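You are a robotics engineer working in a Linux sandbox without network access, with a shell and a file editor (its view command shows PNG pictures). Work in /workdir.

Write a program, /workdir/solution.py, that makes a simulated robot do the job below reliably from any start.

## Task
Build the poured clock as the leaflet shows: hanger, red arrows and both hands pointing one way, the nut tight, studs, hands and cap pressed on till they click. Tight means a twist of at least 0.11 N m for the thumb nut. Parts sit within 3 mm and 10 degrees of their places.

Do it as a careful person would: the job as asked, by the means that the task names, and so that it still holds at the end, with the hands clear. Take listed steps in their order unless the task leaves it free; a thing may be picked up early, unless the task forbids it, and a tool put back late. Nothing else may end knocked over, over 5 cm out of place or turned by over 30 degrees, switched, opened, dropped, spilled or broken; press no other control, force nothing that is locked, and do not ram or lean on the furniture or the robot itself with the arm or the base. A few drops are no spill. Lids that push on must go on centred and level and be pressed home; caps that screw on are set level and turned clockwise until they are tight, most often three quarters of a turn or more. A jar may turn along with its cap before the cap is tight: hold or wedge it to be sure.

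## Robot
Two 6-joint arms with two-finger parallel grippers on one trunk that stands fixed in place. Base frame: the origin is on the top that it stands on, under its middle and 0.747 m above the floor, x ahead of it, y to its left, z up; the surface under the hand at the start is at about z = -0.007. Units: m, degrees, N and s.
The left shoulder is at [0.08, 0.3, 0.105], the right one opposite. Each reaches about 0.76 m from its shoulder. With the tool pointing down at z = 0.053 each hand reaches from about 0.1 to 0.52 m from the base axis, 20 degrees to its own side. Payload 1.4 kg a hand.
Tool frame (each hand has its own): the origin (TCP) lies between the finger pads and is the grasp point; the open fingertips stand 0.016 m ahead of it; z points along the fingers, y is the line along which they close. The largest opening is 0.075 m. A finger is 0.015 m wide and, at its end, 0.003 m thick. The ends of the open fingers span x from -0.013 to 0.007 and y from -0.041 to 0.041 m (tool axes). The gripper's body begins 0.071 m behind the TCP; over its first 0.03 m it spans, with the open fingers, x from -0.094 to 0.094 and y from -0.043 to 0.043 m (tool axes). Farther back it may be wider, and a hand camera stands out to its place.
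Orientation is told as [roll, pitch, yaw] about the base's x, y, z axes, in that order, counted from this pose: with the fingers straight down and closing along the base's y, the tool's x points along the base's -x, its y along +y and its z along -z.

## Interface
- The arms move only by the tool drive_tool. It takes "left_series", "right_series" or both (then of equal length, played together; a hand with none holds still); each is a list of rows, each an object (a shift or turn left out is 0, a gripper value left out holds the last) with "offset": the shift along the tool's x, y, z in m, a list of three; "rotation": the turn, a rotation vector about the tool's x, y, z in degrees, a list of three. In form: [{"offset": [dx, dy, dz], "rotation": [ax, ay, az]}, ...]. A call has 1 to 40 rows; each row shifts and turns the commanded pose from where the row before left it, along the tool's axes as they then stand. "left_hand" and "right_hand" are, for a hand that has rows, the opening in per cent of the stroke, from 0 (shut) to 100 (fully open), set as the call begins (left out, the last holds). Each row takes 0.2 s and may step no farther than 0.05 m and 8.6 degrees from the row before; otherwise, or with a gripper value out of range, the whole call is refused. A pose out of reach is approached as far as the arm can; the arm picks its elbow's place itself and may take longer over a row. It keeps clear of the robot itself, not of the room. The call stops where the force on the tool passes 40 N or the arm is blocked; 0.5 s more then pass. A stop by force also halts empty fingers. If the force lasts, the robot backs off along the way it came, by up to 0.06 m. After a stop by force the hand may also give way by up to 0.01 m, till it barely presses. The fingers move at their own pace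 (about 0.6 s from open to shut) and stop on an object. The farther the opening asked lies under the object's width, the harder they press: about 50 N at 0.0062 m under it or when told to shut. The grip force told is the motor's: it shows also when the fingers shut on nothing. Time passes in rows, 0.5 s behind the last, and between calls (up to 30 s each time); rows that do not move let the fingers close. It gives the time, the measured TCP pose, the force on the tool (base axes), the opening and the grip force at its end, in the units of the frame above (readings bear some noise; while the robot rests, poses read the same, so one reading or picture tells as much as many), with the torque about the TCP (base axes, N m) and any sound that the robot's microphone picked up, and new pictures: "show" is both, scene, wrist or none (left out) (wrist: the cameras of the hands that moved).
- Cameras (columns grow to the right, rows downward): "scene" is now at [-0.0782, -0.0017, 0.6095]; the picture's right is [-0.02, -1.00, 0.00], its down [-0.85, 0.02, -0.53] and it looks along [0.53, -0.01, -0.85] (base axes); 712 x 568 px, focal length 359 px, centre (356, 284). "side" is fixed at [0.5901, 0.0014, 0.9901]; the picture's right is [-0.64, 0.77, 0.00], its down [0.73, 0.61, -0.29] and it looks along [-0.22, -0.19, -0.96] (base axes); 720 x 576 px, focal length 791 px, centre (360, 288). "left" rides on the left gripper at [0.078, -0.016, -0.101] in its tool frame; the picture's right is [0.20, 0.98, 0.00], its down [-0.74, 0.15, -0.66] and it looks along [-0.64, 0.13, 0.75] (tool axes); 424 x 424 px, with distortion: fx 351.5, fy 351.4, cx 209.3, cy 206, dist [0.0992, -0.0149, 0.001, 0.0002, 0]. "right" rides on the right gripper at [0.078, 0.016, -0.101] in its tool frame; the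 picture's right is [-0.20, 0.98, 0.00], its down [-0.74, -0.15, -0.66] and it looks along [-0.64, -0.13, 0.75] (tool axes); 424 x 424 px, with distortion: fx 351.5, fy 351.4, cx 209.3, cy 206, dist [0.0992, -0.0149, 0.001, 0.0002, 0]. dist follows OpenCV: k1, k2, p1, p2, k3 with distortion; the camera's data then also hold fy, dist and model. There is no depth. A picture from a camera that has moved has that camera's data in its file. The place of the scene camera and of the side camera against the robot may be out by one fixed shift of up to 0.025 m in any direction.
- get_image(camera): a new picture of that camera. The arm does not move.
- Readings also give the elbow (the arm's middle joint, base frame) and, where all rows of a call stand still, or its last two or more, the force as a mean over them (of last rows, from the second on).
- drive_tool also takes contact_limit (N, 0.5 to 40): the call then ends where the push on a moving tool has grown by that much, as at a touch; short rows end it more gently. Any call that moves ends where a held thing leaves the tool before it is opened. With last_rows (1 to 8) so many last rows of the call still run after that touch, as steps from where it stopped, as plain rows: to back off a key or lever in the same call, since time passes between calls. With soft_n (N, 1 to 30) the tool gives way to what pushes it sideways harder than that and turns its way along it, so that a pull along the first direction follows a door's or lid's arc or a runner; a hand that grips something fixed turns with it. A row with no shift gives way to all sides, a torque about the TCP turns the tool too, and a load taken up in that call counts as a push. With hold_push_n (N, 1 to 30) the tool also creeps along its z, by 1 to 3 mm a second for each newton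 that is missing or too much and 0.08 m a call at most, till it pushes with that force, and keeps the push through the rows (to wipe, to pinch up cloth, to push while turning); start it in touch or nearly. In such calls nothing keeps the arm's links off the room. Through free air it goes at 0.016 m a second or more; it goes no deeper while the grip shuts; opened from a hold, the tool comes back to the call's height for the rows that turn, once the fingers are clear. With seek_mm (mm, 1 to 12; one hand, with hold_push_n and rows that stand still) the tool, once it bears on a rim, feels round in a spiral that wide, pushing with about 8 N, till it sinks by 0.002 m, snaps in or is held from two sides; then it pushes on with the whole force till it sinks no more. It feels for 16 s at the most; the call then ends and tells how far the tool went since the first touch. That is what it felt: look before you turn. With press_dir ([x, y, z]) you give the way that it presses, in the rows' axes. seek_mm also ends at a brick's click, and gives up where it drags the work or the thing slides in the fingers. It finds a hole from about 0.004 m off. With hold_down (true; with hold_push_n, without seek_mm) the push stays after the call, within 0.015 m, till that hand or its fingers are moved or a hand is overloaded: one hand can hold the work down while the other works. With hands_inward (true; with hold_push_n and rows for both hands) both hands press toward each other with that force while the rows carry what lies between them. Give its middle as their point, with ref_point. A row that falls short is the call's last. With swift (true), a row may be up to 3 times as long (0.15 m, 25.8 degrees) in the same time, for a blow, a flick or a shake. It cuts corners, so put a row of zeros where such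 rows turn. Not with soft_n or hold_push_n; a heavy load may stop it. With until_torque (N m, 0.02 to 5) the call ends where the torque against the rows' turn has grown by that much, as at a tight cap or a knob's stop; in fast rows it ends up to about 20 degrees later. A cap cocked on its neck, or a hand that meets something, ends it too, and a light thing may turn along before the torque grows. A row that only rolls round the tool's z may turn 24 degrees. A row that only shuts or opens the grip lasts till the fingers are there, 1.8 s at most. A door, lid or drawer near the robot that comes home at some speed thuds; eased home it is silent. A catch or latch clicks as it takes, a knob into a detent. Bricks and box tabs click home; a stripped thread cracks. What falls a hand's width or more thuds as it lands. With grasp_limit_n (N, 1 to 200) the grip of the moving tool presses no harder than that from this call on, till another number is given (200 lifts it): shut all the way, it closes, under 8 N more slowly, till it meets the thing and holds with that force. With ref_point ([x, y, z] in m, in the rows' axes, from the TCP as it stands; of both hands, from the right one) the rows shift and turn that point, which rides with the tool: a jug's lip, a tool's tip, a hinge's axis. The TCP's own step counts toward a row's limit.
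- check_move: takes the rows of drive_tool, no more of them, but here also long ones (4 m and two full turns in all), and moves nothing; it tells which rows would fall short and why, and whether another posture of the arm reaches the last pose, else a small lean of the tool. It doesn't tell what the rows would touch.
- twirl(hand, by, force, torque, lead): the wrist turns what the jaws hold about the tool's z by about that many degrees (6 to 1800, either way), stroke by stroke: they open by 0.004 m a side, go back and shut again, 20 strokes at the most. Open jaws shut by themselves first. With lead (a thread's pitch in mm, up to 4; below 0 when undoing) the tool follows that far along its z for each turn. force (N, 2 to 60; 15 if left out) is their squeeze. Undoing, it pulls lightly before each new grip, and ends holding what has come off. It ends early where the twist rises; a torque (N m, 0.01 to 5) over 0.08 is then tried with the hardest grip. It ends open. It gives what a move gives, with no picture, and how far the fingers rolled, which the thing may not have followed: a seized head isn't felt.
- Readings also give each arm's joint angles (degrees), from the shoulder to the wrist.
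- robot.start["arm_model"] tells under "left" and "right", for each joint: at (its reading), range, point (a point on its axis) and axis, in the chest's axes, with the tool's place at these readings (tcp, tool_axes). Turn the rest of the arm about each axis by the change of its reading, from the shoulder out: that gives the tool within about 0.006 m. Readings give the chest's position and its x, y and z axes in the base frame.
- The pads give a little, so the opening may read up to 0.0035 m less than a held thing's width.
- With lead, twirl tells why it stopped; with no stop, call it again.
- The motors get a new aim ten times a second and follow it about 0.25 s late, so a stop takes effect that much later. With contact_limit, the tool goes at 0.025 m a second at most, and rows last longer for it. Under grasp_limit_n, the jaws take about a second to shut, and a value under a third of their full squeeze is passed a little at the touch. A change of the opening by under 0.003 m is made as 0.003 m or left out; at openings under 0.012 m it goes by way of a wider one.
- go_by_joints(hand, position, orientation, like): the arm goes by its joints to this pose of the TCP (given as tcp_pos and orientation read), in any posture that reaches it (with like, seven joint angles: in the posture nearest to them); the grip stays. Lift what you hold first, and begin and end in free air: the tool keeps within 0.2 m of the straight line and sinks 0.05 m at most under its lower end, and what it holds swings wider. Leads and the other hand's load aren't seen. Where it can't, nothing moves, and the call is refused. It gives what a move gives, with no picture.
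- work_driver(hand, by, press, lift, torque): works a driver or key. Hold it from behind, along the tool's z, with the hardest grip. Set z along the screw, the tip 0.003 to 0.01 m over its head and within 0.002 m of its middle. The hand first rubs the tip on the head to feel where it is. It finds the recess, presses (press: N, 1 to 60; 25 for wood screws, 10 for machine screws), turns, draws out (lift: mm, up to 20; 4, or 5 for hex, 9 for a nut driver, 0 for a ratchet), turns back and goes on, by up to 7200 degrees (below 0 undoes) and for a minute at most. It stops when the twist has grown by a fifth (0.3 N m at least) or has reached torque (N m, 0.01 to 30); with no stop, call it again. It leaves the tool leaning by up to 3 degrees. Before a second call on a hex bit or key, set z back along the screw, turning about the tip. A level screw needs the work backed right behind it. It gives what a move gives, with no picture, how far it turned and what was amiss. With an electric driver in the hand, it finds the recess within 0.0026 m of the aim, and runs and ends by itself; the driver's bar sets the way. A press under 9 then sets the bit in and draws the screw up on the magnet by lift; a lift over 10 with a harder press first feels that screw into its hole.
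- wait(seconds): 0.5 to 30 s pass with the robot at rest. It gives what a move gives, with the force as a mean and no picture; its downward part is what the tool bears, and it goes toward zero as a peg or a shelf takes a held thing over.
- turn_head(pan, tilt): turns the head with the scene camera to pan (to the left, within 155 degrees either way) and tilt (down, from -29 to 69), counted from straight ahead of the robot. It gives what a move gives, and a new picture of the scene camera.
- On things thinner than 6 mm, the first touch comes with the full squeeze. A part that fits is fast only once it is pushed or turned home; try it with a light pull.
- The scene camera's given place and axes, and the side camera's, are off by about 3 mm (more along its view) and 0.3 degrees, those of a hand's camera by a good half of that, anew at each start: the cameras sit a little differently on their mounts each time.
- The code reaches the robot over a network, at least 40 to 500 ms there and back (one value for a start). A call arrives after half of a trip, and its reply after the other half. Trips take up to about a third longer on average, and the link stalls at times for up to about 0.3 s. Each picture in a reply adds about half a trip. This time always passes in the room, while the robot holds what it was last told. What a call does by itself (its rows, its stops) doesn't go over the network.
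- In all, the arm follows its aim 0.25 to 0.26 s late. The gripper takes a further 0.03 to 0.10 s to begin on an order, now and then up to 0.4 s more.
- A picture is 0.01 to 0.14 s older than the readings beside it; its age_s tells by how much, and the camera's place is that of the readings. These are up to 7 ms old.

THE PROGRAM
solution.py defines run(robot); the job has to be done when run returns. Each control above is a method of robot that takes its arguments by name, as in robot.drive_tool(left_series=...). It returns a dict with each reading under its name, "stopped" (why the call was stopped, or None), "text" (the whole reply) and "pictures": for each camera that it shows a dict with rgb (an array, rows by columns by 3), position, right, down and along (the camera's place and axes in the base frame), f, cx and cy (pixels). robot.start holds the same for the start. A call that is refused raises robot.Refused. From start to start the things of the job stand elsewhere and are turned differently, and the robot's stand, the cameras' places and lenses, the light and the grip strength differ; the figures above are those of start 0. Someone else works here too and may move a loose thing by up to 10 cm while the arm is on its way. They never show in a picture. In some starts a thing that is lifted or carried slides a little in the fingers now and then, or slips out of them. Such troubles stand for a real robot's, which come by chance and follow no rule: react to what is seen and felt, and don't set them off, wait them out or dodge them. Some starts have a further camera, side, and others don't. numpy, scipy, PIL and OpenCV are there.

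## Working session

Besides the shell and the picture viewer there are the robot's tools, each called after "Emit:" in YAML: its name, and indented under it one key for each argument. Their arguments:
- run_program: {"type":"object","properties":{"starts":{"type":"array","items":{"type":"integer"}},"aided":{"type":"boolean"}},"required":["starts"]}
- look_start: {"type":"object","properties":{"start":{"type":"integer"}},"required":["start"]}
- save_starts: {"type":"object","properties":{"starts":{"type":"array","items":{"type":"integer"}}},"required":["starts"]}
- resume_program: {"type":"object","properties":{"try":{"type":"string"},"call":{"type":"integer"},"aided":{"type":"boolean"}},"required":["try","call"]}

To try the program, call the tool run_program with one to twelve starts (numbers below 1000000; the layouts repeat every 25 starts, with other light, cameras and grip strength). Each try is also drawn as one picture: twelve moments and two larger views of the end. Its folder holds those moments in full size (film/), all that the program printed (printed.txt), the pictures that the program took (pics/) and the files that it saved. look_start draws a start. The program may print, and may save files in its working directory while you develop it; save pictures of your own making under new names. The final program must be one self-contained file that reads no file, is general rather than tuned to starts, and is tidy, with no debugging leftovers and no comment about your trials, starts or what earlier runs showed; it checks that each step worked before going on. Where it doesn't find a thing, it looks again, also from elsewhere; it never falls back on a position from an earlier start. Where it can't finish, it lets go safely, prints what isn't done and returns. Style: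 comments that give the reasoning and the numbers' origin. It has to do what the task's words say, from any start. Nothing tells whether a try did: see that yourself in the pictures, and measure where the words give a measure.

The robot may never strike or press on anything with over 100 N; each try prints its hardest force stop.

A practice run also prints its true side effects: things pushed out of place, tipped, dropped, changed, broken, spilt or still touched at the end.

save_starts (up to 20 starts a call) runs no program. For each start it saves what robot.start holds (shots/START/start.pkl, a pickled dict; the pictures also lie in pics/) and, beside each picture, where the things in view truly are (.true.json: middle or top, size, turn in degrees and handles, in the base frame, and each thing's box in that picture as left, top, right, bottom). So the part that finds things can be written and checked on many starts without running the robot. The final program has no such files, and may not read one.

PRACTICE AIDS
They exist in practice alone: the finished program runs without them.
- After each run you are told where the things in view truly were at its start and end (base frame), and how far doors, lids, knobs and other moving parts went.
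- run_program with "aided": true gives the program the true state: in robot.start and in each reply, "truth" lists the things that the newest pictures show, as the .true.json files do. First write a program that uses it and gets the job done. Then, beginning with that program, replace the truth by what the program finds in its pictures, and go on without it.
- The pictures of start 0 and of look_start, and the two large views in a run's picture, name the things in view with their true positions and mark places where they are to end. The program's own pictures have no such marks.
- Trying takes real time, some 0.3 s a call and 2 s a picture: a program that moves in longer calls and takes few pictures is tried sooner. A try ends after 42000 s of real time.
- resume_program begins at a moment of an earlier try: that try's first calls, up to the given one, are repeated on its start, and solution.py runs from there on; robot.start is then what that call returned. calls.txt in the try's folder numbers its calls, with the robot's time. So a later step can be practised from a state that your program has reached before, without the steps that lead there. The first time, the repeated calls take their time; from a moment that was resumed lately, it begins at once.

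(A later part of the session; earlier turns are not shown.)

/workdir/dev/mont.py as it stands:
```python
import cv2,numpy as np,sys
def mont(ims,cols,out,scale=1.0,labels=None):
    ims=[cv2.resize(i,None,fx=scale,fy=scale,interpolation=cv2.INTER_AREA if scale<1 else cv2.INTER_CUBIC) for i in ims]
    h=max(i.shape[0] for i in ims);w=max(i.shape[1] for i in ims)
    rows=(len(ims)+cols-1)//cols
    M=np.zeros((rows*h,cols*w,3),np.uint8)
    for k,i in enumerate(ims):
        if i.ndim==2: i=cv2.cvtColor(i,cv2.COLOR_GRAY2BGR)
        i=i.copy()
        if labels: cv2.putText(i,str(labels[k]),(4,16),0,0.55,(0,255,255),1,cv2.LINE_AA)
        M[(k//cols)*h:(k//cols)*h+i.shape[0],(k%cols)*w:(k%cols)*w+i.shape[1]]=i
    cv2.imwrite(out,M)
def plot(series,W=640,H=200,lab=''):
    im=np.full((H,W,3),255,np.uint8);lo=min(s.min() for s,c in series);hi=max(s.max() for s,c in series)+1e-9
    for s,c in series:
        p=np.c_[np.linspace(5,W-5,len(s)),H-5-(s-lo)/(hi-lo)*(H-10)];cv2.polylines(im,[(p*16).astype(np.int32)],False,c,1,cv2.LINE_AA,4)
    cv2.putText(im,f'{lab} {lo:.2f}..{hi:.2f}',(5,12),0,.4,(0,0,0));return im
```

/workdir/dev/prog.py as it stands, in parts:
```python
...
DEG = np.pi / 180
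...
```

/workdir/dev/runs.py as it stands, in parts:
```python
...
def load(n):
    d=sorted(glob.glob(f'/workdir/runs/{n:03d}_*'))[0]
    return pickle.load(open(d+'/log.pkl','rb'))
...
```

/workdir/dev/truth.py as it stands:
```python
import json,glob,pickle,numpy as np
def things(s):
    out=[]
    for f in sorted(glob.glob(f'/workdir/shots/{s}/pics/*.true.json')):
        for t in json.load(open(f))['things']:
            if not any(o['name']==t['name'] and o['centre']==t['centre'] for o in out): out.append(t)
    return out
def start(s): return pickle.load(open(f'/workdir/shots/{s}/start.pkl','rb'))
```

```bash
cd /workdir && cat src/h_search.py src/i_handling.py; cat dev/hooks.py dev/build.py dev/m1.py dev/ed.py dev/ov.py dev/L
```

```text
# ------------------------------------------------------------------ finding the kit

class Finder(Mover):
    def __init__(self, robot):
        super().__init__(robot)
        self.kit = {name: self.new(name) for name in SHAPES if name != "stud"}
        self.studs = [self.new("stud") for _ in range(4)]
        for name, (x, y, angle) in ON_BOARD.items():
            self.kit[name].put(self.kit["board"], shift(x, y, 18) @ turn(Z, angle),
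                               doubt(0.6, 0.15, 0.3, 1))
        self.specks = []
        self.kit["puck"].put(self.kit["dial"], shift(z=-35), doubt(2))

    def calibrate_camera(self, arm, picture):
        """The fingers' outline tells how the camera sits on the gripper."""
        fingers = Thing(self.belief, "fingers", finger_outline(arm.opening))
        fingers.put(arm, np.eye(4), doubt(0.05, 0.05))
        log_picture(self, picture)  #dev
        picture.clear[:] = 1
        return self.fit(picture, fingers)

    def head_picture(self, pan, tilt=52):
        reply = self.robot.turn_head(pan=pan, tilt=tilt)
        return self.picture(None, reply["pictures"]["scene"])

    def survey(self):
        for arm in self.arms:
            self.calibrate_camera(arm, self.picture(arm, self.robot.start["pictures"][arm.name]))
            arm.drive(self.route(arm, PARKED, STROKE), 24)
            self.calibrate_camera(arm, self.picture(arm))
        pictures = []
        big = [self.kit[name] for name in ("holder", "board", "dial", "movement", "leaflet")]
        for pan in (0, 40, -40):
            pictures.append(self.head_picture(pan))
            for thing in big:
                if not thing.parent:
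                    self.find(pictures[-1], thing)
        self.note_walls(pictures)
        self.kit["puck"].hand_over(self.table)
        for arm in self.arms:
            for thing, roll in zip(big[:4], (0, 50, -50, 0)):
                if norm(thing.pose[:2, 3] - [60, arm.side * ARM_Y]) < 620 or thing is big[0]:
                    seen = self.view(thing.pose[:3, 3], 270, roll=roll, arms=[arm])
                    for other in seen & set(big[2:4]):
                        self.read_arrow(self.last, other)
        for picture in pictures:
            self.note_specks(picture)
        self.find_knobs()
        log_truth(*big, *(t for t in self.studs + [self.kit["cap"]] if t.parent))  #dev

    def note_specks(self, picture):
        """Notes where the picture shows gold or red of a stud's size that is not accounted for."""
        relief, view = self.relief(), inv(picture.camera.pose)
        known = np.concatenate([np.c_[apply(pose, thing.shape.spots[:, :3]), thing.shape.spots[:, 3:]]
                                for thing, pose in self.placed().items()])
        for name, kind in (("stud", GOLD), ("cap", RED)):
            member = picture.layers[0][..., kind] * picture.clear
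            count, labels, _, centres = cv2.connectedComponentsWithStats(np.uint8(member > 0.3))
            areas = np.bincount(labels.ravel(), member.ravel())
            others = picture.project(apply(view, known[(known[:, 3] == kind) & (known[:, 4] > 0), :3]))
            for k in np.flatnonzero(areas[1:] > 1.5) + 1:
                ray = picture.on_level(centres[[k] * 23], self.table.pose[2, 3] + np.c_[52:6:-2])
                point = ray[np.argmax(ray[:, 2] - 9.1 < relief.height(ray, 0))]
                width = 12 * picture.focal[0] / apply(view, point[None])[0, 2]
                size = areas[k] / width ** 2
                if (0.08 < size < 3.5 and norm(point) < 1100
                        and (norm(others - centres[k], axis=1) > width).all()):
                    self.specks.append((abs(np.log(size)) + (point[2] > 25), name, point))

    def support(self, point, without):
        """What a small thing at this place lies on, and the height of that."""
        best = self.table, self.table.pose[2, 3]
        for thing, pose in self.placed().items():
            if thing.name in ("holder", "board", "dial", "puck", "movement") and thing is not without:
                for planes, corners in thing.shape.solids:
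                    top = corners[:, 2].max()
                    inside = planes @ [*apply(inv(pose), point[None])[0, :2], top - 1, 1]
                    if inside.max() < 0 and pose[2, 3] + top > best[1]:
                        best = thing, pose[2, 3] + top
        return best

    def find_knobs(self):
        self.specks.sort(key=lambda speck: speck[0])
        log("specks", [(round(a, 1), b, c.round()) for a, b, c in self.specks])  #dev
        while self.specks:
            _, name, point = self.specks.pop(0)
            self.specks = [s for s in self.specks if s[1] != name or norm(s[2] - point) > 12]
            wanted = [thing for thing in self.things if thing.name == name and not thing.parent]
            if wanted:
                self.view(point, 190, 50)
                parent, z = self.support(point, None)
                self.try_poses(self.last, wanted[0], [
                    (parent, inv(parent.pose) @ shift(*point[:2], z), doubt(8, 0.15, 0.3))])
# ------------------------------------------------------------------ taking and setting down

# For each part: its width between the pads, how far down (from its underside) the fingertips
# may reach at both ends of its way, and the step in degrees between the ways to take it.
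HOLDS = {"movement": (56, 7, 90), "hanger": (22, -3, 180), "rubber washer": (24, -2.5, 10),
         "steel washer": (20, -3, 10), "thumb nut": (22.5, 1, 10), "stud": (12, 7, 10),
         "hour hand": (15, 0.5, 180), "minute hand": (15, 1.5, 180), "cap": (12, 3, 10),
         "dial": (5, 0, 5)}
ROUND = ("rubber washer", "steel washer", "thumb nut", "stud", "cap")
TIP = FINGER[0, 0]
# The dial is wider than the stroke, so it is pinched at its rim with the hand on its side.
# Its near edge is lifted so far that the gripper's body clears the table, and no more than
# its hole allows on the shaft.
DIAL_ROCK = 3.5 * DEG


def rocked(yaw):
    """Tips the dial on the far edge of its support, seen by a hand that points toward yaw."""
    return turn(Z, yaw) @ shift(38) @ turn(Y, DIAL_ROCK) @ shift(-38) @ turn(Z, -yaw)


def grips(name):
    """The tool's poses in a part's axes as [lean, way round], and a cost for each lean."""
    _, low, step = HOLDS[name]
    yaws = np.arange(0, 360, step) * DEG
    if name == "dial":
        level = shift(-68, 0, 2.5) @ leaning(0, np.pi / 2) @ turn(Z, [[np.pi / 2], [-np.pi / 2]])
        return rocked(yaws) @ turn(Z, yaws) @ level, np.zeros(2)
    if name.endswith("hand"):           # the round hub may be taken a little askew of the blade
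        yaws = np.add.outer(yaws, np.arange(-20, 21, 10) * DEG).ravel()
    leans = np.arange(-35, 56, 5) * DEG
    # The part's axis meets the fingers' end near its lower corner when they lean.
    across = np.clip(1.5 + 8 * leans, -2, 5)
    ends = twist(np.c_[-across, 0 * leans, -TIP - 2 * abs(np.sin(leans)), np.zeros((len(leans), 3))])
    return (shift(z=low) @ leaning(yaws, leans[:, None]) @ ends[:, None],
            (leans / (30 * DEG)) ** 2)


def gap_for(name):
    return HOLDS[name][0] + (25 if name == "dial" else 11)


class Handler(Finder):
    def awkwardness(self, arm, tools, part, lift, relief):
        """Cost of working at these tool poses and up to lift over them; inf if impossible."""
        flat = tools.reshape(-1, 4, 4)
        joints = arm.joints_at(np.array([flat, raised(flat, lift)]))
        room = joint_room(joints).min(0)
        fine = room > 2.5 * DEG
        cost = np.full(len(flat), np.inf)
        if fine.any():
            crowding = relief.crowding(arm, flat[fine], gap_for(part.name))
            stretch = np.exp(-(joints[0, fine, 2] - 15 * DEG) / (8 * DEG))
            cost[fine] = (np.where(crowding >= 10, np.inf, 0.7 * crowding) + 3 * stretch
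                          + 2 * np.exp(-room[fine] / (4 * DEG))
                          + 0.1 * (joints[0, fine, 4:] ** 2).sum(1))
        return cost.reshape(tools.shape[:-2])

    def grip_costs(self, part, poses, lift):
        """[arm, pose, lean, way round]; a round part may be turned any way, so there the
        best way stands for all."""
        tools = np.array(poses)[:, None, None] @ grips(part.name)[0]
        without = [part, self.kit["puck"], self.kit["holder"]] if part.name == "dial" else [part]
        return np.array([self.awkwardness(arm, tools, part, lift, self.relief(arm, without))
                         for arm in self.arms])

    def plan(self, part, target, lift):
        """The arm and the grip to bring a part to the target pose."""
        tools, lean_cost = grips(part.name)
        here = self.grip_costs(part, [part.pose], 30)[:, 0]
        there = self.grip_costs(part, [raised(target, 5)], lift)[:, 0]
        if part.name in ROUND:
            there = there.min(-1, keepdims=True)
        cost = here + there + lean_cost[:, None]
        side, lean, way = np.unravel_index(cost.argmin(), cost.shape)
        log("plan", part.name, side, lean, way, cost.min(), np.isfinite(here).sum((1, 2)), np.isfinite(there).sum((1, 2)))  #dev
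        if not np.isfinite(cost.min()):
            raise Trouble(f"no hand can bring the {part.name} to its place")
        return self.arms[side], tools[lean, way]

    def close_in(self, arm, goal, tolerance, tries=4):
        """Moves and looks until the tool is within the tolerance of goal()."""
        for _ in range(tries):
            arm.move(goal())
            seen = self.look(arm)
            miss = goal()[:3, 3] - arm.pose[:3, 3]
            log("   miss", miss)  #dev
            if (abs(miss) < tolerance).all():
                break
        return seen

    def take(self, part, arm, grip):
        self.travel(arm, raised(part.pose @ grip, 30), gap_for(part.name) + 12)
        if part not in self.look(arm):
            raise Trouble(f"the {part.name} is not where it was")
        arm.move(raised(part.pose @ grip, 11), opening=gap_for(part.name))
        self.look(arm)
        self.close_in(arm, lambda: part.pose @ grip, (1.2, 1.2, 0.7))
        self.grasp(part, arm)
        arm.move(raised(arm.pose, 28), 5)
        if part not in self.look(arm):
            raise Trouble(f"the {part.name} is not in the fingers")
        log("   in hand", untwist(inv(grip) @ arm.seen_from_part(part)) if 0 else untwist(grip @ part.within(arm)) * [1, 1, 1, 57, 57, 57])  #dev

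    def grasp(self, part, arm):
        width = HOLDS[part.name][0]
        arm.set_opening(width - 2.5 if part.name == "rubber washer" else 0)
        if not width - 4.5 < arm.opening < width + 2.5:
            raise Trouble(f"the fingers did not close on the {part.name}")
        if isinstance(part.parent, Thing):
            part.parent.loosen(doubt(0.5, 0, 0, 0.3))
        part.hand_over(arm)
        arm.held = part
        self.square_up(part, arm)

    def square_up(self, part, arm):
        """The closing pads push the part to their middle and turn its faces along theirs."""
        local = part.within(arm)
        across = local[1, :3]               # the closing direction in the part's axes
        middle = np.array([0, 0, 2.5 if part.name == "dial" else max(HOLDS[part.name][1] + 3, 1)])
        if part.name in ("dial", "movement", "hanger"):
            face = np.round(across)
        else:
            face = across * [1, 1, 0] / norm(across[:2])
        step = shift(*middle) @ twist(np.r_[0, 0, 0, np.cross(face, across)]) @ shift(*-middle)
        part.hand_over(arm, shift(*-across * (local @ [*middle, 1])[1]) @ step)
        part.loosen(doubt(0.3, 0.25, 1, 1))
        rows = np.zeros((3, len(self.belief.mean)))
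        others = np.linalg.svd([face])[2][1:] if part.name == "dial" else [np.cross(face, [0, 0, 1]), (0, 0, part.name in ("movement", "hanger"))]
        rows[:, part.index] = [np.r_[face, np.cross(middle, face)] / 0.1,
                               *(np.r_[0, 0, 0, axis] / (0.3 * DEG) for axis in others)]
        spread = self.belief.cov[np.ix_(part.index, part.index)]
        self.belief.cov[np.ix_(part.index, part.index)] = spread + 25 * np.outer(np.r_[face, 0, 0, 0], np.r_[face, 0, 0, 0])
        self.belief.update(rows, np.zeros(3))
# ---- dev hooks
import pickle,os,time,json,traceback,sys
np.set_printoptions(suppress=True,linewidth=200,precision=2)
cv2.setNumThreads(1)
class DEV: out=None;save=False;npic=0;last=None;ov=None;truth={};robot=None;line='';t0=time.time()
def log(*a):
    flush_picture()
    if DEV.out: print(*a,file=DEV.out,flush=True)
def flush_picture():
    if DEV.line and DEV.out: print(f'   p{DEV.npic}:'+DEV.line,file=DEV.out,flush=True)
    if DEV.line and DEV.save and DEV.ov is not None: cv2.imwrite(f'ov/{DEV.npic:03d}.jpg',DEV.ov,[cv2.IMWRITE_JPEG_QUALITY,88])
    DEV.line=''
def log_picture(world,picture):
    if picture is DEV.last: return
    flush_picture();DEV.last=picture;DEV.npic+=1;DEV.line=' '
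    DEV.ov=cv2.resize(picture.rgb[...,::-1],None,fx=2,fy=2,interpolation=cv2.INTER_CUBIC)
    if DEV.save:
        os.makedirs('ov',exist_ok=True);arm=[a for a in world.arms if a.camera is picture.camera]
        pickle.dump((world,arm[0] if arm else None,DEV.robot.data[id(picture.rgb)]),open(f'ov/{DEV.npic:03d}.pkl','wb'))
def log_fit(picture,outline,share,colour,merit,mean,cov):
    t=outline.thing;d=t.belief.mean-mean;s=np.sqrt(np.diag(cov))+1e-9;m=np.sqrt(abs((d/s)@np.linalg.solve(cov/np.outer(s,s)+1e-9*np.eye(len(d)),d/s)))
    DEV.line+=f" {t.name[:4]}{'' if merit else '!'}({len(outline.edges)} {share:.2f} {colour:.1f} m{m:.1f})"
    if DEV.ov is not None and picture is DEV.last:
        for u in outline.trace(t.within(picture.camera))[0]:
            if abs(u).max()<2000: cv2.circle(DEV.ov,tuple(np.round(((u+.5)*2-.5)*16).astype(int)),13,(0,255,0) if merit else (255,0,255),-1,cv2.LINE_AA,4)
def extras(r): return {k:v for k,v in r.items() if not k.startswith(('left_','right_','chest','head','left j','right j')) and k not in('stopped','text','time','truth','pictures')}
def log_move(arm,n,options,r):
    o={k:v for k,v in options.items() if k!='show'}
    log(f"  c{DEV.robot.n} {arm.name[0]} {n}r at",arm.pose[:3,3].round(1),'lag',(arm.command[:3,3]-arm.reading[:3,3]).round(1),'F',np.array(r[arm.name+'_ft_force']).round(0),f'op {arm.opening:.1f}',o or '',r['stopped'] or '',extras(r) or '')
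class Proxy:
    def __init__(s,r): s.r=r;s.start=r.start;s.Refused=r.Refused;s.n=0;s.data={};s.note(r.start)
    def __reduce__(s): return (the_robot,())
    def note(s,r):
        for p in (r.get('pictures') or {}).values(): s.data[id(p['rgb'])]=p
        while len(s.data)>12: s.data.pop(next(iter(s.data)))
        if r.get('truth'): DEV.truth=r['truth']
    def __getattr__(s,k):
        f=getattr(s.r,k)
        def g(**a):
            s.n+=1;r=f(**a);s.note(r);return r
        return g
def the_robot(): return DEV.robot
def log_truth(*things):
    for t in things:
        c=[o for o in DEV.truth if o['name'].endswith(t.name)]
        if c:
            p=apply(t.pose,(t.shape.corners.min(0)+t.shape.corners.max(0))[None]/2)[0];o=min(c,key=lambda o:norm(np.array(o['centre'])*1e3-p))
            log('   TRUE',t.name,np.array(o['centre'])*1e3,'z',np.array(o['foot_top_z'])*1e3,'yaw',o['yaw'],'tilt',o.get('tilt'),'| est',p.round(1),f'yaw {yaw_of(t.pose)/DEG:.1f} tilt {tilt_of(t.pose)/DEG:.1f}')
def checkpoint(job,tag):
    log(f'== {tag} call {DEV.robot.n} real {time.time()-DEV.t0:.0f}s cpu {time.process_time():.0f}s')
    os.makedirs('ck',exist_ok=True);pickle.dump((job,DEV.npic),open(f'ck/{DEV.robot.n}.pkl','wb'))
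def dev_run(robot):
    DEV.robot=Proxy(robot);DEV.out=open('log.txt','w');DEV.save=True;job=None
    if robot.start.get('time',1)>0.5:
        tr,n=open('/workdir/dev/resume.txt').read().split();DEV.robot.n=int(n);job,DEV.npic=pickle.load(open(f'/workdir/runs/{tr}/ck/{n}.pkl','rb'))
        for t in job.things: t.shape=SHAPES[t.name]
    try: main(DEV.robot,job)
    except Exception: log(traceback.format_exc());print(traceback.format_exc()[-900:])
    log('end',DEV.robot.n,'calls',DEV.npic,'pictures',f'real {time.time()-DEV.t0:.0f}s cpu {time.process_time():.0f}s')
def main(robot,job):
    (job or Job(robot)).build()
"""python dev/build.py [final] [main file]  ->  solution.py ; always writes dev/prog.py (importable dev build)"""
import glob,sys,re
src='\n\n'.join(open(f).read() for f in sorted(glob.glob('/workdir/src/*.py')))
open('/workdir/dev/prog.py','w').write(src+'\n\n'+open('/workdir/dev/hooks.py').read())
if 'final' in sys.argv:
    open('/workdir/solution.py','w').write(''.join(l for l in src.splitlines(True) if not l.rstrip().endswith('#dev')))
elif len(sys.argv)>1:
    extra=open('/workdir/dev/'+sys.argv[1]).read() if sys.argv[1].endswith('.py') else ''
    open('/workdir/dev/live.py','w').write(open('/workdir/dev/prog.py').read()+'\n'+extra)
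    open('/workdir/solution.py','w').write("import sys,importlib.util as u\ndef run(robot):\n    s=u.spec_from_file_location('prog','/workdir/dev/live.py');m=u.module_from_spec(s);sys.modules['prog']=m;s.loader.exec_module(m);m.dev_run(robot)\n")
def main(robot,j):
    if not j: j=Handler(robot);j.survey();checkpoint(j,'surveyed')
    H=j.kit['holder']
    for name,z,ledges in(('movement',12,[6.2]),('hanger',29,[40,21.6,16.1]),('rubber washer',30.2,[38.8,20.4,14.9])):
        p=j.kit[name];arm,grip=j.plan(p,H.pose@shift(z=z),ledges[0]+15);j.take(p,arm,grip);log_truth(p);checkpoint(j,'held '+name)
        spin=0
        if name in ROUND:
            A=np.arange(0,360,5)*DEG;spin=A[j.awkwardness(arm,H.pose@shift(z=z+5)@turn(Z,A)@inv(p.within(arm)),p,ledges[0]+15,j.relief(arm)).argmin()]
        goal=lambda h:H.pose@shift(z=z+h)@turn(Z,spin)@inv(p.within(arm))
        if name!='movement': M=j.kit['movement'];goal=lambda h:M.pose@shift(z=z-12+h)@turn(Z,spin)@inv(p.within(arm))
        j.travel(arm,goal(ledges[0]+18));j.look(arm)
        for l in ledges: j.close_in(arm,lambda:goal(l+2.5),(.5,.5,1.5) if l<25 else 1.5)
        for h in np.r_[ledges[-1]-3:2:-5,1,-1]:
            arm.move(goal(h),2);j.look(arm);log('   h',h,goal(0)[:3,3]-arm.pose[:3,3]);log_truth(p)
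        p.hand_over(H if name=='movement' else M);arm.held=None
        arm.set_opening(gap_for(name));L=p.within(p.parent);p.put(p.parent,shift(z=12 if name=='movement' else z-12)@turn(Z,yaw_of(L)),doubt(.4,.1,.1,1.5))
        arm.move(raised(arm.pose,55),8,fresh=True);j.look(arm);log_truth(p);checkpoint(j,'put '+name)
import re
def sub(f,*pairs):
    f='/workdir/src/'+f if '/' not in f else f;s=open(f).read()
    for a,b in zip(pairs[::2],pairs[1::2]):
        assert s.count(a)==1,(f,a,s.count(a));s=s.replace(a,b)
    open(f,'w').write(s)
def redef(f,name,new):
    """replace a def (with its body) by new text"""
    f='/workdir/src/'+f if '/' not in f else f;L=open(f).read().split('\n');I=[i for i,l in enumerate(L) if re.match(r' *(def|class) '+name+r'\b',l)];assert len(I)==1,(name,I)
    i=I[0];d=len(L[i])-len(L[i].lstrip());j=i+1
    while j<len(L) and (not L[j].strip() or len(L[j])-len(L[j].lstrip())>d): j+=1
    while new and not L[j-1].strip(): j-=1
    open(f,'w').write('\n'.join(L[:i]+(new.strip('\n').split('\n') if new else [])+L[j:]))
"""ov.py RUN "pics" [cols] [scale] [x0,y0,x1,y1] [raw]"""
import sys,glob,cv2,pickle,numpy as np
from mont import mont
a=sys.argv;d=sorted(glob.glob(f'/workdir/runs/{a[1]}' if '_' in a[1] else '/workdir/runs/*'))[-1];I=list(eval(a[2]))
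if 'raw' in a:
    import prog
    ims=[cv2.resize((255*(pickle.load(open(f'{d}/ov/{i:03d}.pkl','rb'))[2]['rgb'][...,::-1]/255.)**.75).astype(np.uint8),None,fx=2,fy=2,interpolation=cv2.INTER_CUBIC) for i in I]
else: ims=[cv2.imread(f'{d}/ov/{i:03d}.jpg') for i in I]
if len(a)>5 and a[5]!='raw': x0,y0,x1,y1=[2*v for v in eval(a[5])];ims=[i[y0:y1,x0:x1] for i in ims]
mont(ims,int(a[3]) if len(a)>3 else 3,'/workdir/v/a.png',float(a[4]) if len(a)>4 else .6,I)
#!/bin/bash
# L RUN from-pattern [to-pattern] [width]
d=$(ls -d /workdir/runs/$1 | tail -1); sed -n "/$2/,/${3:-^end}/p" $d/log.txt | sed "s/{'\(left\|right\)_hand': [0-9.]*}//; s/  */ /g; s/\[ /[/g; s/\. / /g; s/\.\]/]/g" | cut -c1-${4:-170}
```

View /workdir/start0/pics/000_scene.png

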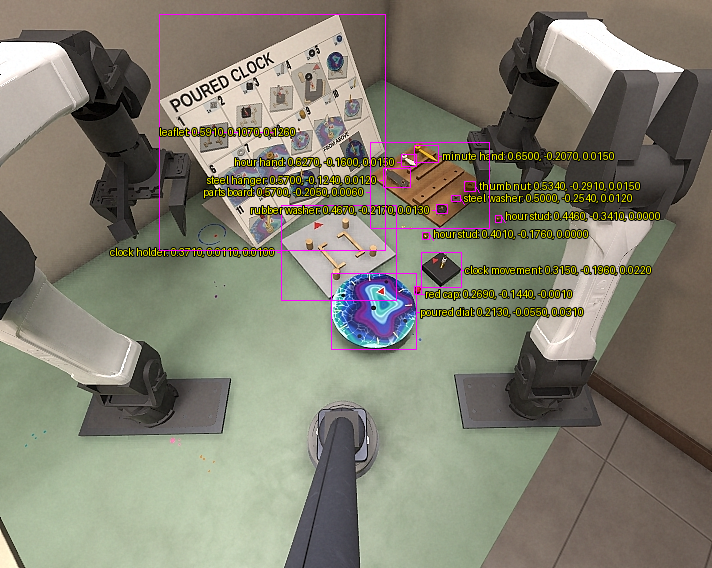

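```bash
cd /workdir && dev/L '008*' 'surveyed' 'end' 200 | head -90; cat shots/7/pics/000_scene.true.json | head -c 1500; cat runs/008_start7/calls.txt | sed -n '30,45p' | cut -c1-150
```

```text
== surveyed call 37 real 49s cpu 8s
plan movement 0 7 2 0.22590758414587278 [29 14] [29 29]
 c38 l 23r at [141.2 112.3 47.8] lag [0.4 1.3 -1.5] F [0 1 0] op 75.0 
 p20: move(238 0.82 1.0 m2.4) hold(43 0.74 0.8 m0.3) dial(48 0.92 0.7 m1.4) puck!(22 0.50 0.5 m2.7)
 c40 l 3r at [142 112.4 28.7] lag [-1.3 0.4 -2.8] F [0 0 0] op 67.0 
 p21: move(260 0.76 0.9 m1.6) hold(33 0.73 0.7 m0.5)
 c42 l 3r at [141.5 113.6 15.5] lag [-1.4 -0.3 -1.9] F [1 -1 1] op 67.0 
 p22: move(263 0.77 0.8 m1.1) hold!(24 0.62 0.7 m0.4)
 miss [0.05 -0.96 1.08]
 c44 l 2r at [141.2 113.8 14.6] lag [-1.1 -1.6 0.7] F [-1 1 -0] op 67.0 
 p23: move(267 0.77 0.8 m1.3) hold!(23 0.65 0.7 m0.6)
 miss [0.47 -1.49 1.82]
 c46 l 2r at [140.9 111.1 16.9] lag [-0.2 -0.7 1.2] F [1 -1 0] op 67.0 
 p24: move(266 0.79 0.8 m1.0) hold!(26 0.62 0.7 m0.2)
 miss [0.59 1.37 -0.3 ]
 c48 l 2r at [142.3 112 16.9] lag [0.1 0.9 0.7] F [0 -0 -0] op 67.0 
 p25: move(261 0.76 0.9 m0.5) hold!(26 0.62 0.7 m1.1)
 miss [-0.34 0.79 -0.54]
 c50 l 3r at [142.2 111.8 17 ] lag [-0.1 0.9 0.6] F [1 -1 -0] op 55.2 
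 c51 l 7r at [141.4 114.1 43.3] lag [1 -1.7 2.9] F [-0 -0 -1] op 55.2 
 p26: move(266 0.81 0.8 m1.3) hold(23 0.78 0.5 m0.6) dial(20 0.85 0.7 m1.0)
 in hand [0.12 -0.11 -0.52 -0.15 -0.59 0.1 ]
 TRUE movement [143 112 51] z [22 79] yaw -157.0 tilt 0 | est [139.8 113.9 50.1] yaw -157.2 tilt 1.1
== held movement call 52 real 63s cpu 9s
 c53 l 7r at [335.8 57.9 52.7] lag [0.7 0.6 -0.8] F [-1 0 -1] op 55.2 
 p27: move(263 0.77 0.9 m0.7) hold(171 0.94 0.9 m2.0)
 c55 l 3r at [335.6 55.5 37.7] lag [-1.7 0.5 -2.5] F [1 1 1] op 55.2 
 p28: move(264 0.73 0.8 m0.5) hold(163 0.96 0.8 m1.9)
 miss [-1.54 0.1 -1.25]
 c57 l 2r at [332.9 57.3 34.7] lag [-0.5 -1.7 2.4] F [1 -1 -1] op 55.2 
 p29: move(259 0.66 0.9 m0.3) hold(170 0.91 0.8 m1.2)
 miss [1.15 -1.18 2.78]
 c59 l 2r at [333.6 55.9 37.6] lag [-0 -1.9 3.3] F [-4 2 -2] op 55.2 
 p30: move(259 0.71 0.9 m0.3) hold(166 0.96 0.8 m1.5)
 miss [-0.01 0.86 -0.75]
 c61 l 2r at [336.1 55.7 38.8] lag [-1.1 -0 1.1] F [-1 0 0] op 55.2 
 p31: move(259 0.74 0.8 m0.3) hold(166 0.98 0.8 m1.3)
 miss [-0.48 0.23 -0.68]
 c63 l 5r at [334.9 56.8 32.5] lag [-1.5 -0.5 -1.9] F [-3 0 -1] op 55.2 
 p32: move(259 0.70 0.8 m0.3) hold(163 0.98 0.7 m0.9)
 h 3.2 [0.03 0.27 -3.86]
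 TRUE movement [335 55 41] z [12 70] yaw 177.0 tilt 1 | est [333.4 56.3 39.7] yaw 177.0 tilt 0.2
 c65 l 3r at [334.7 56.2 29.5] lag [-1.3 0.2 -1.5] F [0 0 -0] op 55.2 
 p33: move(231 0.74 0.8 m0.3) hold(164 0.95 0.7 m0.5)
 h 1.0 [-0.01 0.26 -0.6 ]
 TRUE movement [335 55 38] z [9 67] yaw 177.0 tilt 1 | est [333.4 56.3 36.5] yaw 176.8 tilt 0.2
 c67 l 2r at [335.1 56.9 28.6] lag [-1.2 0.3 -2.1] F [1 -0 0] op 55.2 
 p34: move(232 0.69 0.8 m0.2) hold(167 0.96 0.7 m0.7)
 h -1.0 [-0.09 -0.05 0.29]
 TRUE movement [335 55 37] z [8 66] yaw 177.0 tilt 1 | est [333.5 56.7 35.6] yaw 176.8 tilt 0.2
 c69 l 3r at [335.2 57 28.7] lag [-1.5 -0.2 -2 ] F [1 -1 0] op 67.0 
 c70 l 8r at [336.6 58.8 81.7] lag [0.1 0.2 3.7] F [-0 -0 -2] op 67.0 
 p35: hold(252 0.93 0.9 m1.1) move(193 0.82 0.9 m1.4)
 TRUE movement [336 55 36] z [8 65] yaw 177.0 tilt 0 | est [332.9 56.7 36 ] yaw 176.9 tilt 0.0
== put movement call 71 real 82s cpu 11s
plan hanger 1 9 1 1.2256430407725514 [4 27] [13 17]
 c72 l 13r at [265.6 304.7 396.5] lag [-1.9 1.1 -0.3] F [0 -1 3] op 67.0 
 c73 r 16r at [350.1 -143.7 57 ] lag [-0.8 0.4 -3.2] F [1 -0 1] op 44.6 
 p36: hold(218 0.94 1.0 m1.6) hang(164 0.85 0.7 m1.9) boar(132 0.97 0.9 m2.9) move(107 0.74 0.7 m1.0) stud(41 0.88 1.0 m1.6)
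 c75 r 3r at [349.9 -145 37.2] lag [-0.3 -1.3 -3.6] F [1 1 0] op 32.6 
 p37: hang(157 0.88 0.4 m1.3) hold(150 0.96 0.9 m0.8) boar(143 0.99 0.9 m1.9) move(51 0.78 0.7 m1.4) stud(26 0.81 0.9 m0.4)
 c77 r 2r at [349.9 -145 30.4] lag [-0.7 -1.6 -7.9] F [0 0 4] op 32.4 
 p38: hang(149 0.88 0.3 m1.1) boar(151 0.93 0.9 m1.2) hold(135 0.94 0.9 m0.8) move(40 0.82 0.8 m1.2) stud(22 0.77 0.8 m1.0) hour!(17 0.65 0.4 m1.8)
 miss [0.29 -0.16 -4.34]
 c79 r 2r at [350.4 -145.7 29.9] lag [-0.7 -1.5 -11.9] F [-1 1 7] op 32.4 
 p39: boar(151 0.96 0.9 m1.6) hang(151 0.83 0.3 m0.9) hold(134 0.94 0.9 m0.7) move(38 0.84 0.8 m0.9) stud(25 0.80 0.8 m0.7) hour!(16 0.75 0.3 m1.5)
 miss [0.27 -0.2 -4.26]
 c81 r 2r at [350 -144.9 30 ] lag [-0.4 -2 -15.9] F [-1 -1 8] op 32.4 
 p40: hang(158 0.89 0.3 m0.9) boar(151 0.94 0.9 m0.6) hold(137 0.93 0.9 m0.6) move(36 0.78 0.8 m0.8) stud(25 0.80 0.9 m0.8) hour!(16 0.69 0.4 m1.6)
 miss [0.25 -0.19 -4.24]
 c83 r 2r at [350.3 -145 29.9] lag [-0.4 -2.2 -20 ] F [-0 1 13] op 32.2 
 p41: hang(157 0.87 0.3 m1.2) boar(152 0.93 0.9 m0.6) hold(137 0.93 0.9 m0.6) move(34 0.79 0.8 m0.9) stud(26 0.85 0.9 m0.5) hour!(17 0.82 0.3 m1.5)
 miss [0.24 -0.17 -4.19]
 c85 r 3r at [350.5 -144.9 30.4] lag [-0.7 -2.3 -20.3] F [-0 1 14] op 5.0 
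Traceback (most recent call last):
 File "/workdir/dev/live.py", line 1490, in dev_run
 try: main(DEV.robot,job)
 ~~~~^^^^^^^^^^^^^^^
 File "/workdir/dev/live.py", line 1500, in main
 p=j.kit[name];arm,grip=j.plan(p,H.pose@shift(z=z),ledges[0]+15);j.take(p,arm,grip);log_truth(p);checkpoint(j,'held '+name)
 ~~~~~~^^^^^^^^^^^^
 File "/workdir/dev/live.py", line 1396, in take
 self.grasp(part, arm)
 ~~~~~~~~~~^^^^^^^^^^^
 File "/workdir/dev/live.py", line 1406, in grasp
 raise Trouble(f"the fingers did not close on the {part.name}")
prog.Trouble: the fingers did not close on the hanger

end 85 calls 41 pictures real 103s cpu 12s
{"time_s": 0.0, "things": [{"name": "clock holder", "centre": [0.336, 0.043, 0.012], "size": [0.17, 0.175, 0.033], "yaw": 177.0, "tilt": 0, "foot_top_z": [-0.004, 0.029], "box": [304, 243, 401, 323]}, {"name": "clock movement", "centre": [0.144, 0.11, 0.024], "size": [0.056, 0.056, 0.057], "yaw": -157.0, "tilt": 0, "foot_top_z": [-0.004, 0.053], "box": [288, 349, 328, 391]}, {"name": "steel hanger", "centre": [0.378, -0.145, 0.014], "size": [0.022, 0.072, 0.001], "yaw": -87.0, "tilt": 0, "foot_top_z": [0.014, 0.015], "box": [442, 251, 457, 279]}, {"name": "rubber washer", "centre": [0.24, -0.152, 0.015], "size": [0.024, 0.024, 0.003], "yaw": -177.0, "tilt": 0, "foot_top_z": [0.014, 0.017], "box": [452, 319, 466, 332]}, {"name": "poured dial", "centre": [0.278, 0.254, 0.033], "size": [0.15, 0.15, 0.005], "yaw": -174.0, "tilt": 0, "foot_top_z": [0.031, 0.036], "box": [197, 257, 280, 326]}, {"name": "steel washer", "centre": [0.242, -0.202, 0.015], "size": [0.02, 0.02, 0.002], "yaw": -177.0, "tilt": 0, "foot_top_z": [0.014, 0.015], "box": [481, 321, 493, 331]}, {"name": "thumb nut", "centre": [0.245, -0.252, 0.018], "size": [0.023, 0.023, 0.008], "yaw":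 -177.0, "tilt": 0, "foot_top_z": [0.014, 0.022], "box": [508, 319, 522, 332]}, {"name": "hour stud", "centre": [0.177, -0.104, 0.003], "size": [0.012, 0.012, 0.014], "yaw": -33.0, "tilt": 0, "foot_top_z": [-0.004, 0.009], "box": [429, 355, 437, 363]}, {"name": "hour stud", "centre": [0.191, -0.219, 0.003], "size": [0.012, 0.012, 30 66.2 s drive_tool
31 66.5 s get_image
32 69.6 s drive_tool
33 69.8 s get_image
34 72.0 s drive_tool
35 72.3 s get_image
36 75.2 s drive_tool
37 75.4 s get_image
38 81.3 s drive_tool
39 81.6 s get_image
40 83.2 s drive_tool
41 83.5 s get_image
42 85.1 s drive_tool
43 85.4 s get_image
44 86.8 s drive_tool
45 87.1 s get_image
```

```bash
cd /workdir && cat dev/step.py dev/step3.py dev/m2.py | cut -c1-220
```

```text
from geo import *;import glob,sys
from truth import things
from mont import mont
G,_,_=pickle.load(open('geo.pkl','rb'));sh=shapes(G)['poured dial'];masks=pickle.load(open('masks.pkl','rb'));h='left'
def plot(series,W=640,H=150,lab=''):
    im=np.full((H,W,3),255,np.uint8);lo=min(s.min() for s,c in series);hi=max(s.max() for s,c in series)
    for s,c in series:
        p=np.c_[np.linspace(5,W-5,len(s)),H-5-(s-lo)/(hi-lo)*(H-10)];cv2.polylines(im,[(p*16).astype(np.int32)],False,c,1,cv2.LINE_AA,4)
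    cv2.putText(im,f'{lab} {lo:.2f}..{hi:.2f}',(5,12),0,.4,(0,0,0));return im
ims=[];out={}
for s in(10,13,16):
    L=[e for e in pickle.load(open(f'../runs/006_start{s}/log.pkl','rb')) if e['pic'] is not None]
    t=[t for t in things(s) if t['name']=='poured dial'][0];O=pose(Rz(rad(t['yaw'])),[*t['centre'][:2],t['foot_top_z'][1]-0.040])
    K=np.eye(4);Cs=[];ql=[]
    for i,e in enumerate(L):
        p=e['pic'];F=feat(p['rgb']);C=K@campose(p)
        if i==0:
            _,uv,n=inview(p,inv(C)@O,sh,masks[h]);d=coarse(F,uv,n,70,masks[h]);C=C@exp6(np.r_[-d[0]/351*.1,-d[1]/351*.1,0,d[1]/351*.45,-d[0]/351*.45,0])
        for R in((14,10,10,7,7,5,4,3,2) if i==0 else (5,3,2)):
            idx,uv,n=inview(p,inv(C)@O,sh,masks[h]);off,g=peaks(F,uv,n,R);m=g>0;tg=(uv+off[:,None]*n)[m];n=n[m];E=sh.E[idx[m]]
            x,r=gn(lambda x:np.r_[((project(p,inv(C@exp6(x))@O,E)[0]-tg)*n).sum(1)/(R/6),x/[.01,.01,.01,.03,.03,.03]],np.zeros(6),3,len(E));C=C@exp6(x)
        if i==0: K=C@inv(campose(p))
        Cs.append(C);ql.append(np.mean(abs(r)<1.2))
    print(s,np.min(ql),np.median(ql))
    qc=deg(np.array([ik(h,e['cmd']) for e in L]));qr=deg(np.array([readq(e) for e in L]));qt=deg(np.array([ik(h,inv(K)@C@inv(MOUNT[h])) for C in Cs]));tag=[e.get('tag') for e in L]
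    qj=deg(np.array([canon(h,e['r']['left_joint angles']) for e in L]));off=(qj-qr).mean(0);qr+=off;qt+=off
    out[s]=(qc,qr,qt,tag,Cs,L,K)
    for j in range(6): ims.append(plot([(qc[1:60,j],(0,0,0)),(qr[1:60,j],(255,0,0)),(qt[1:60,j],(0,0,255))],lab=f'{s} J{j+1}'))
pickle.dump({s:v[:5]+(v[6],[e['cmd'] for e in v[5]],[campose(e['pic']) for e in v[5]]) for s,v in out.items()},open('step.pkl','wb'))
mont([ims[j+6*k] for j in range(6) for k in range(3)],3,'../v/a.png')
from geo import *
D=pickle.load(open('step.pkl','rb'));h='left'
for s,(qc,qr,qt,tag,Cs,K,cm,cp) in D.items():
    Pt,A,T=frames(h,rad(qc[0]));J=np.cross(A,T[:3,3]-Pt).T*1e3*np.pi/180
    for name,q in(('read',qr),('true',qt)):
      for w in(.1,.2,.3,.45):
        S=[np.zeros(6)]
        for d in np.diff(qc[:57],axis=0): S.append(np.clip(S[-1]+d/w,-1,1))
        S=np.array(S)[2:];E=((q-qc)@J.T)[2:57]
        M=np.vstack([np.c_[-J*s_,np.eye(3)] for s_ in S]);x=np.linalg.lstsq(M,E.ravel(),rcond=None)[0];r=(E.ravel()-M@x).reshape(-1,3)
        print(s,name,w,'L',x[:6],'bias',x[6:],'res',r.std(0),'step res',np.diff(r,axis=0).std(0))
def main(robot,j):
    w=World(robot);D=[];rng=np.random.default_rng(1)
    for a,P in zip(w.arms,([330,100,90],[300,-250,90])):
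        T=shift(*P)@leaning(np.arctan2(P[1]-300*a.side,P[0]-60),.15);q=joints_for(a.side,T);a.drive(np.linspace(a.aim,q,12));FRICTION[:]=0
        for style in range(4):
            d=np.zeros(3)
            for k in range(45):
                d=.9*d+rng.normal(0,1.5,3)*(k%5!=4);g=joints_for(a.side,shift(*d)@T)
                rows=[[g],[g,g],np.linspace(a.aim,g,5)[1:],[g]*6][style];r=a.drive(rows)
                D.append((a.side,style,g,a.joints,a.command[:3,3],a.reading[:3,3],r[a.name+'_ft_force'],r[a.name+'_joint angles']))
    pickle.dump(D,open('D.pkl','wb'))
```

```bash
cd /workdir/dev && cat > s5.py <<'E'
import pickle,numpy as np
from prog import *
from mont import mont,plot
D=pickle.load(open('../runs/009_start7/D.pkl','rb'))
ims=[]
for side in(1,-1):
    d=[e for e in D if e[0]==side];c=np.array([e[2] for e in d])/DEG;q=np.array([e[3] for e in d])/DEG
    dc,dq=np.diff(c,axis=0),np.diff(q,axis=0)
    for j in range(6):
        best=None
        for w in(.005,.01,.02,.04,.07,.1,.15,.2,.3):
            for F in np.arange(0,.5,.02):
                s=0;p=[]
                for x in dc[:,j]:
                    s2=np.clip(s+x/(w+F),-1,1);p.append(x-F*(s2-s));s=s2
                r=(dq[:,j]-p).std()
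                if best is None or r<best[0]: best=(r,w,F)
        print(side,j+1,'std dc %.3f dq %.3f res %.3f w %.3f F %.2f'%(dc[:,j].std(),dq[:,j].std(),*best))
        if j<4: ims.append(plot([(c[:90,j],(0,0,0)),(q[:90,j],(255,0,0))]))
mont(ims,2,'../v/a.png')
E
OMP_NUM_THREADS=1 python s5.py
```

```text
1 1 std dc 0.209 dq 0.152 res 0.056 w 0.150 F 0.16
1 2 std dc 0.306 dq 0.148 res 0.061 w 0.040 F 0.36
1 3 std dc 0.450 dq 0.284 res 0.129 w 0.040 F 0.28
1 4 std dc 0.301 dq 0.202 res 0.088 w 0.070 F 0.22
1 5 std dc 0.031 dq 0.025 res 0.025 w 0.010 F 0.14
1 6 std dc 0.207 dq 0.134 res 0.059 w 0.040 F 0.18
-1 1 std dc 0.340 dq 0.259 res 0.093 w 0.200 F 0.20
-1 2 std dc 0.302 dq 0.156 res 0.078 w 0.020 F 0.28
-1 3 std dc 0.448 dq 0.305 res 0.100 w 0.020 F 0.30
-1 4 std dc 0.345 dq 0.256 res 0.081 w 0.070 F 0.20
-1 5 std dc 0.051 dq 0.040 res 0.039 w 0.020 F 0.18
-1 6 std dc 0.337 dq 0.224 res 0.092 w 0.100 F 0.24
```

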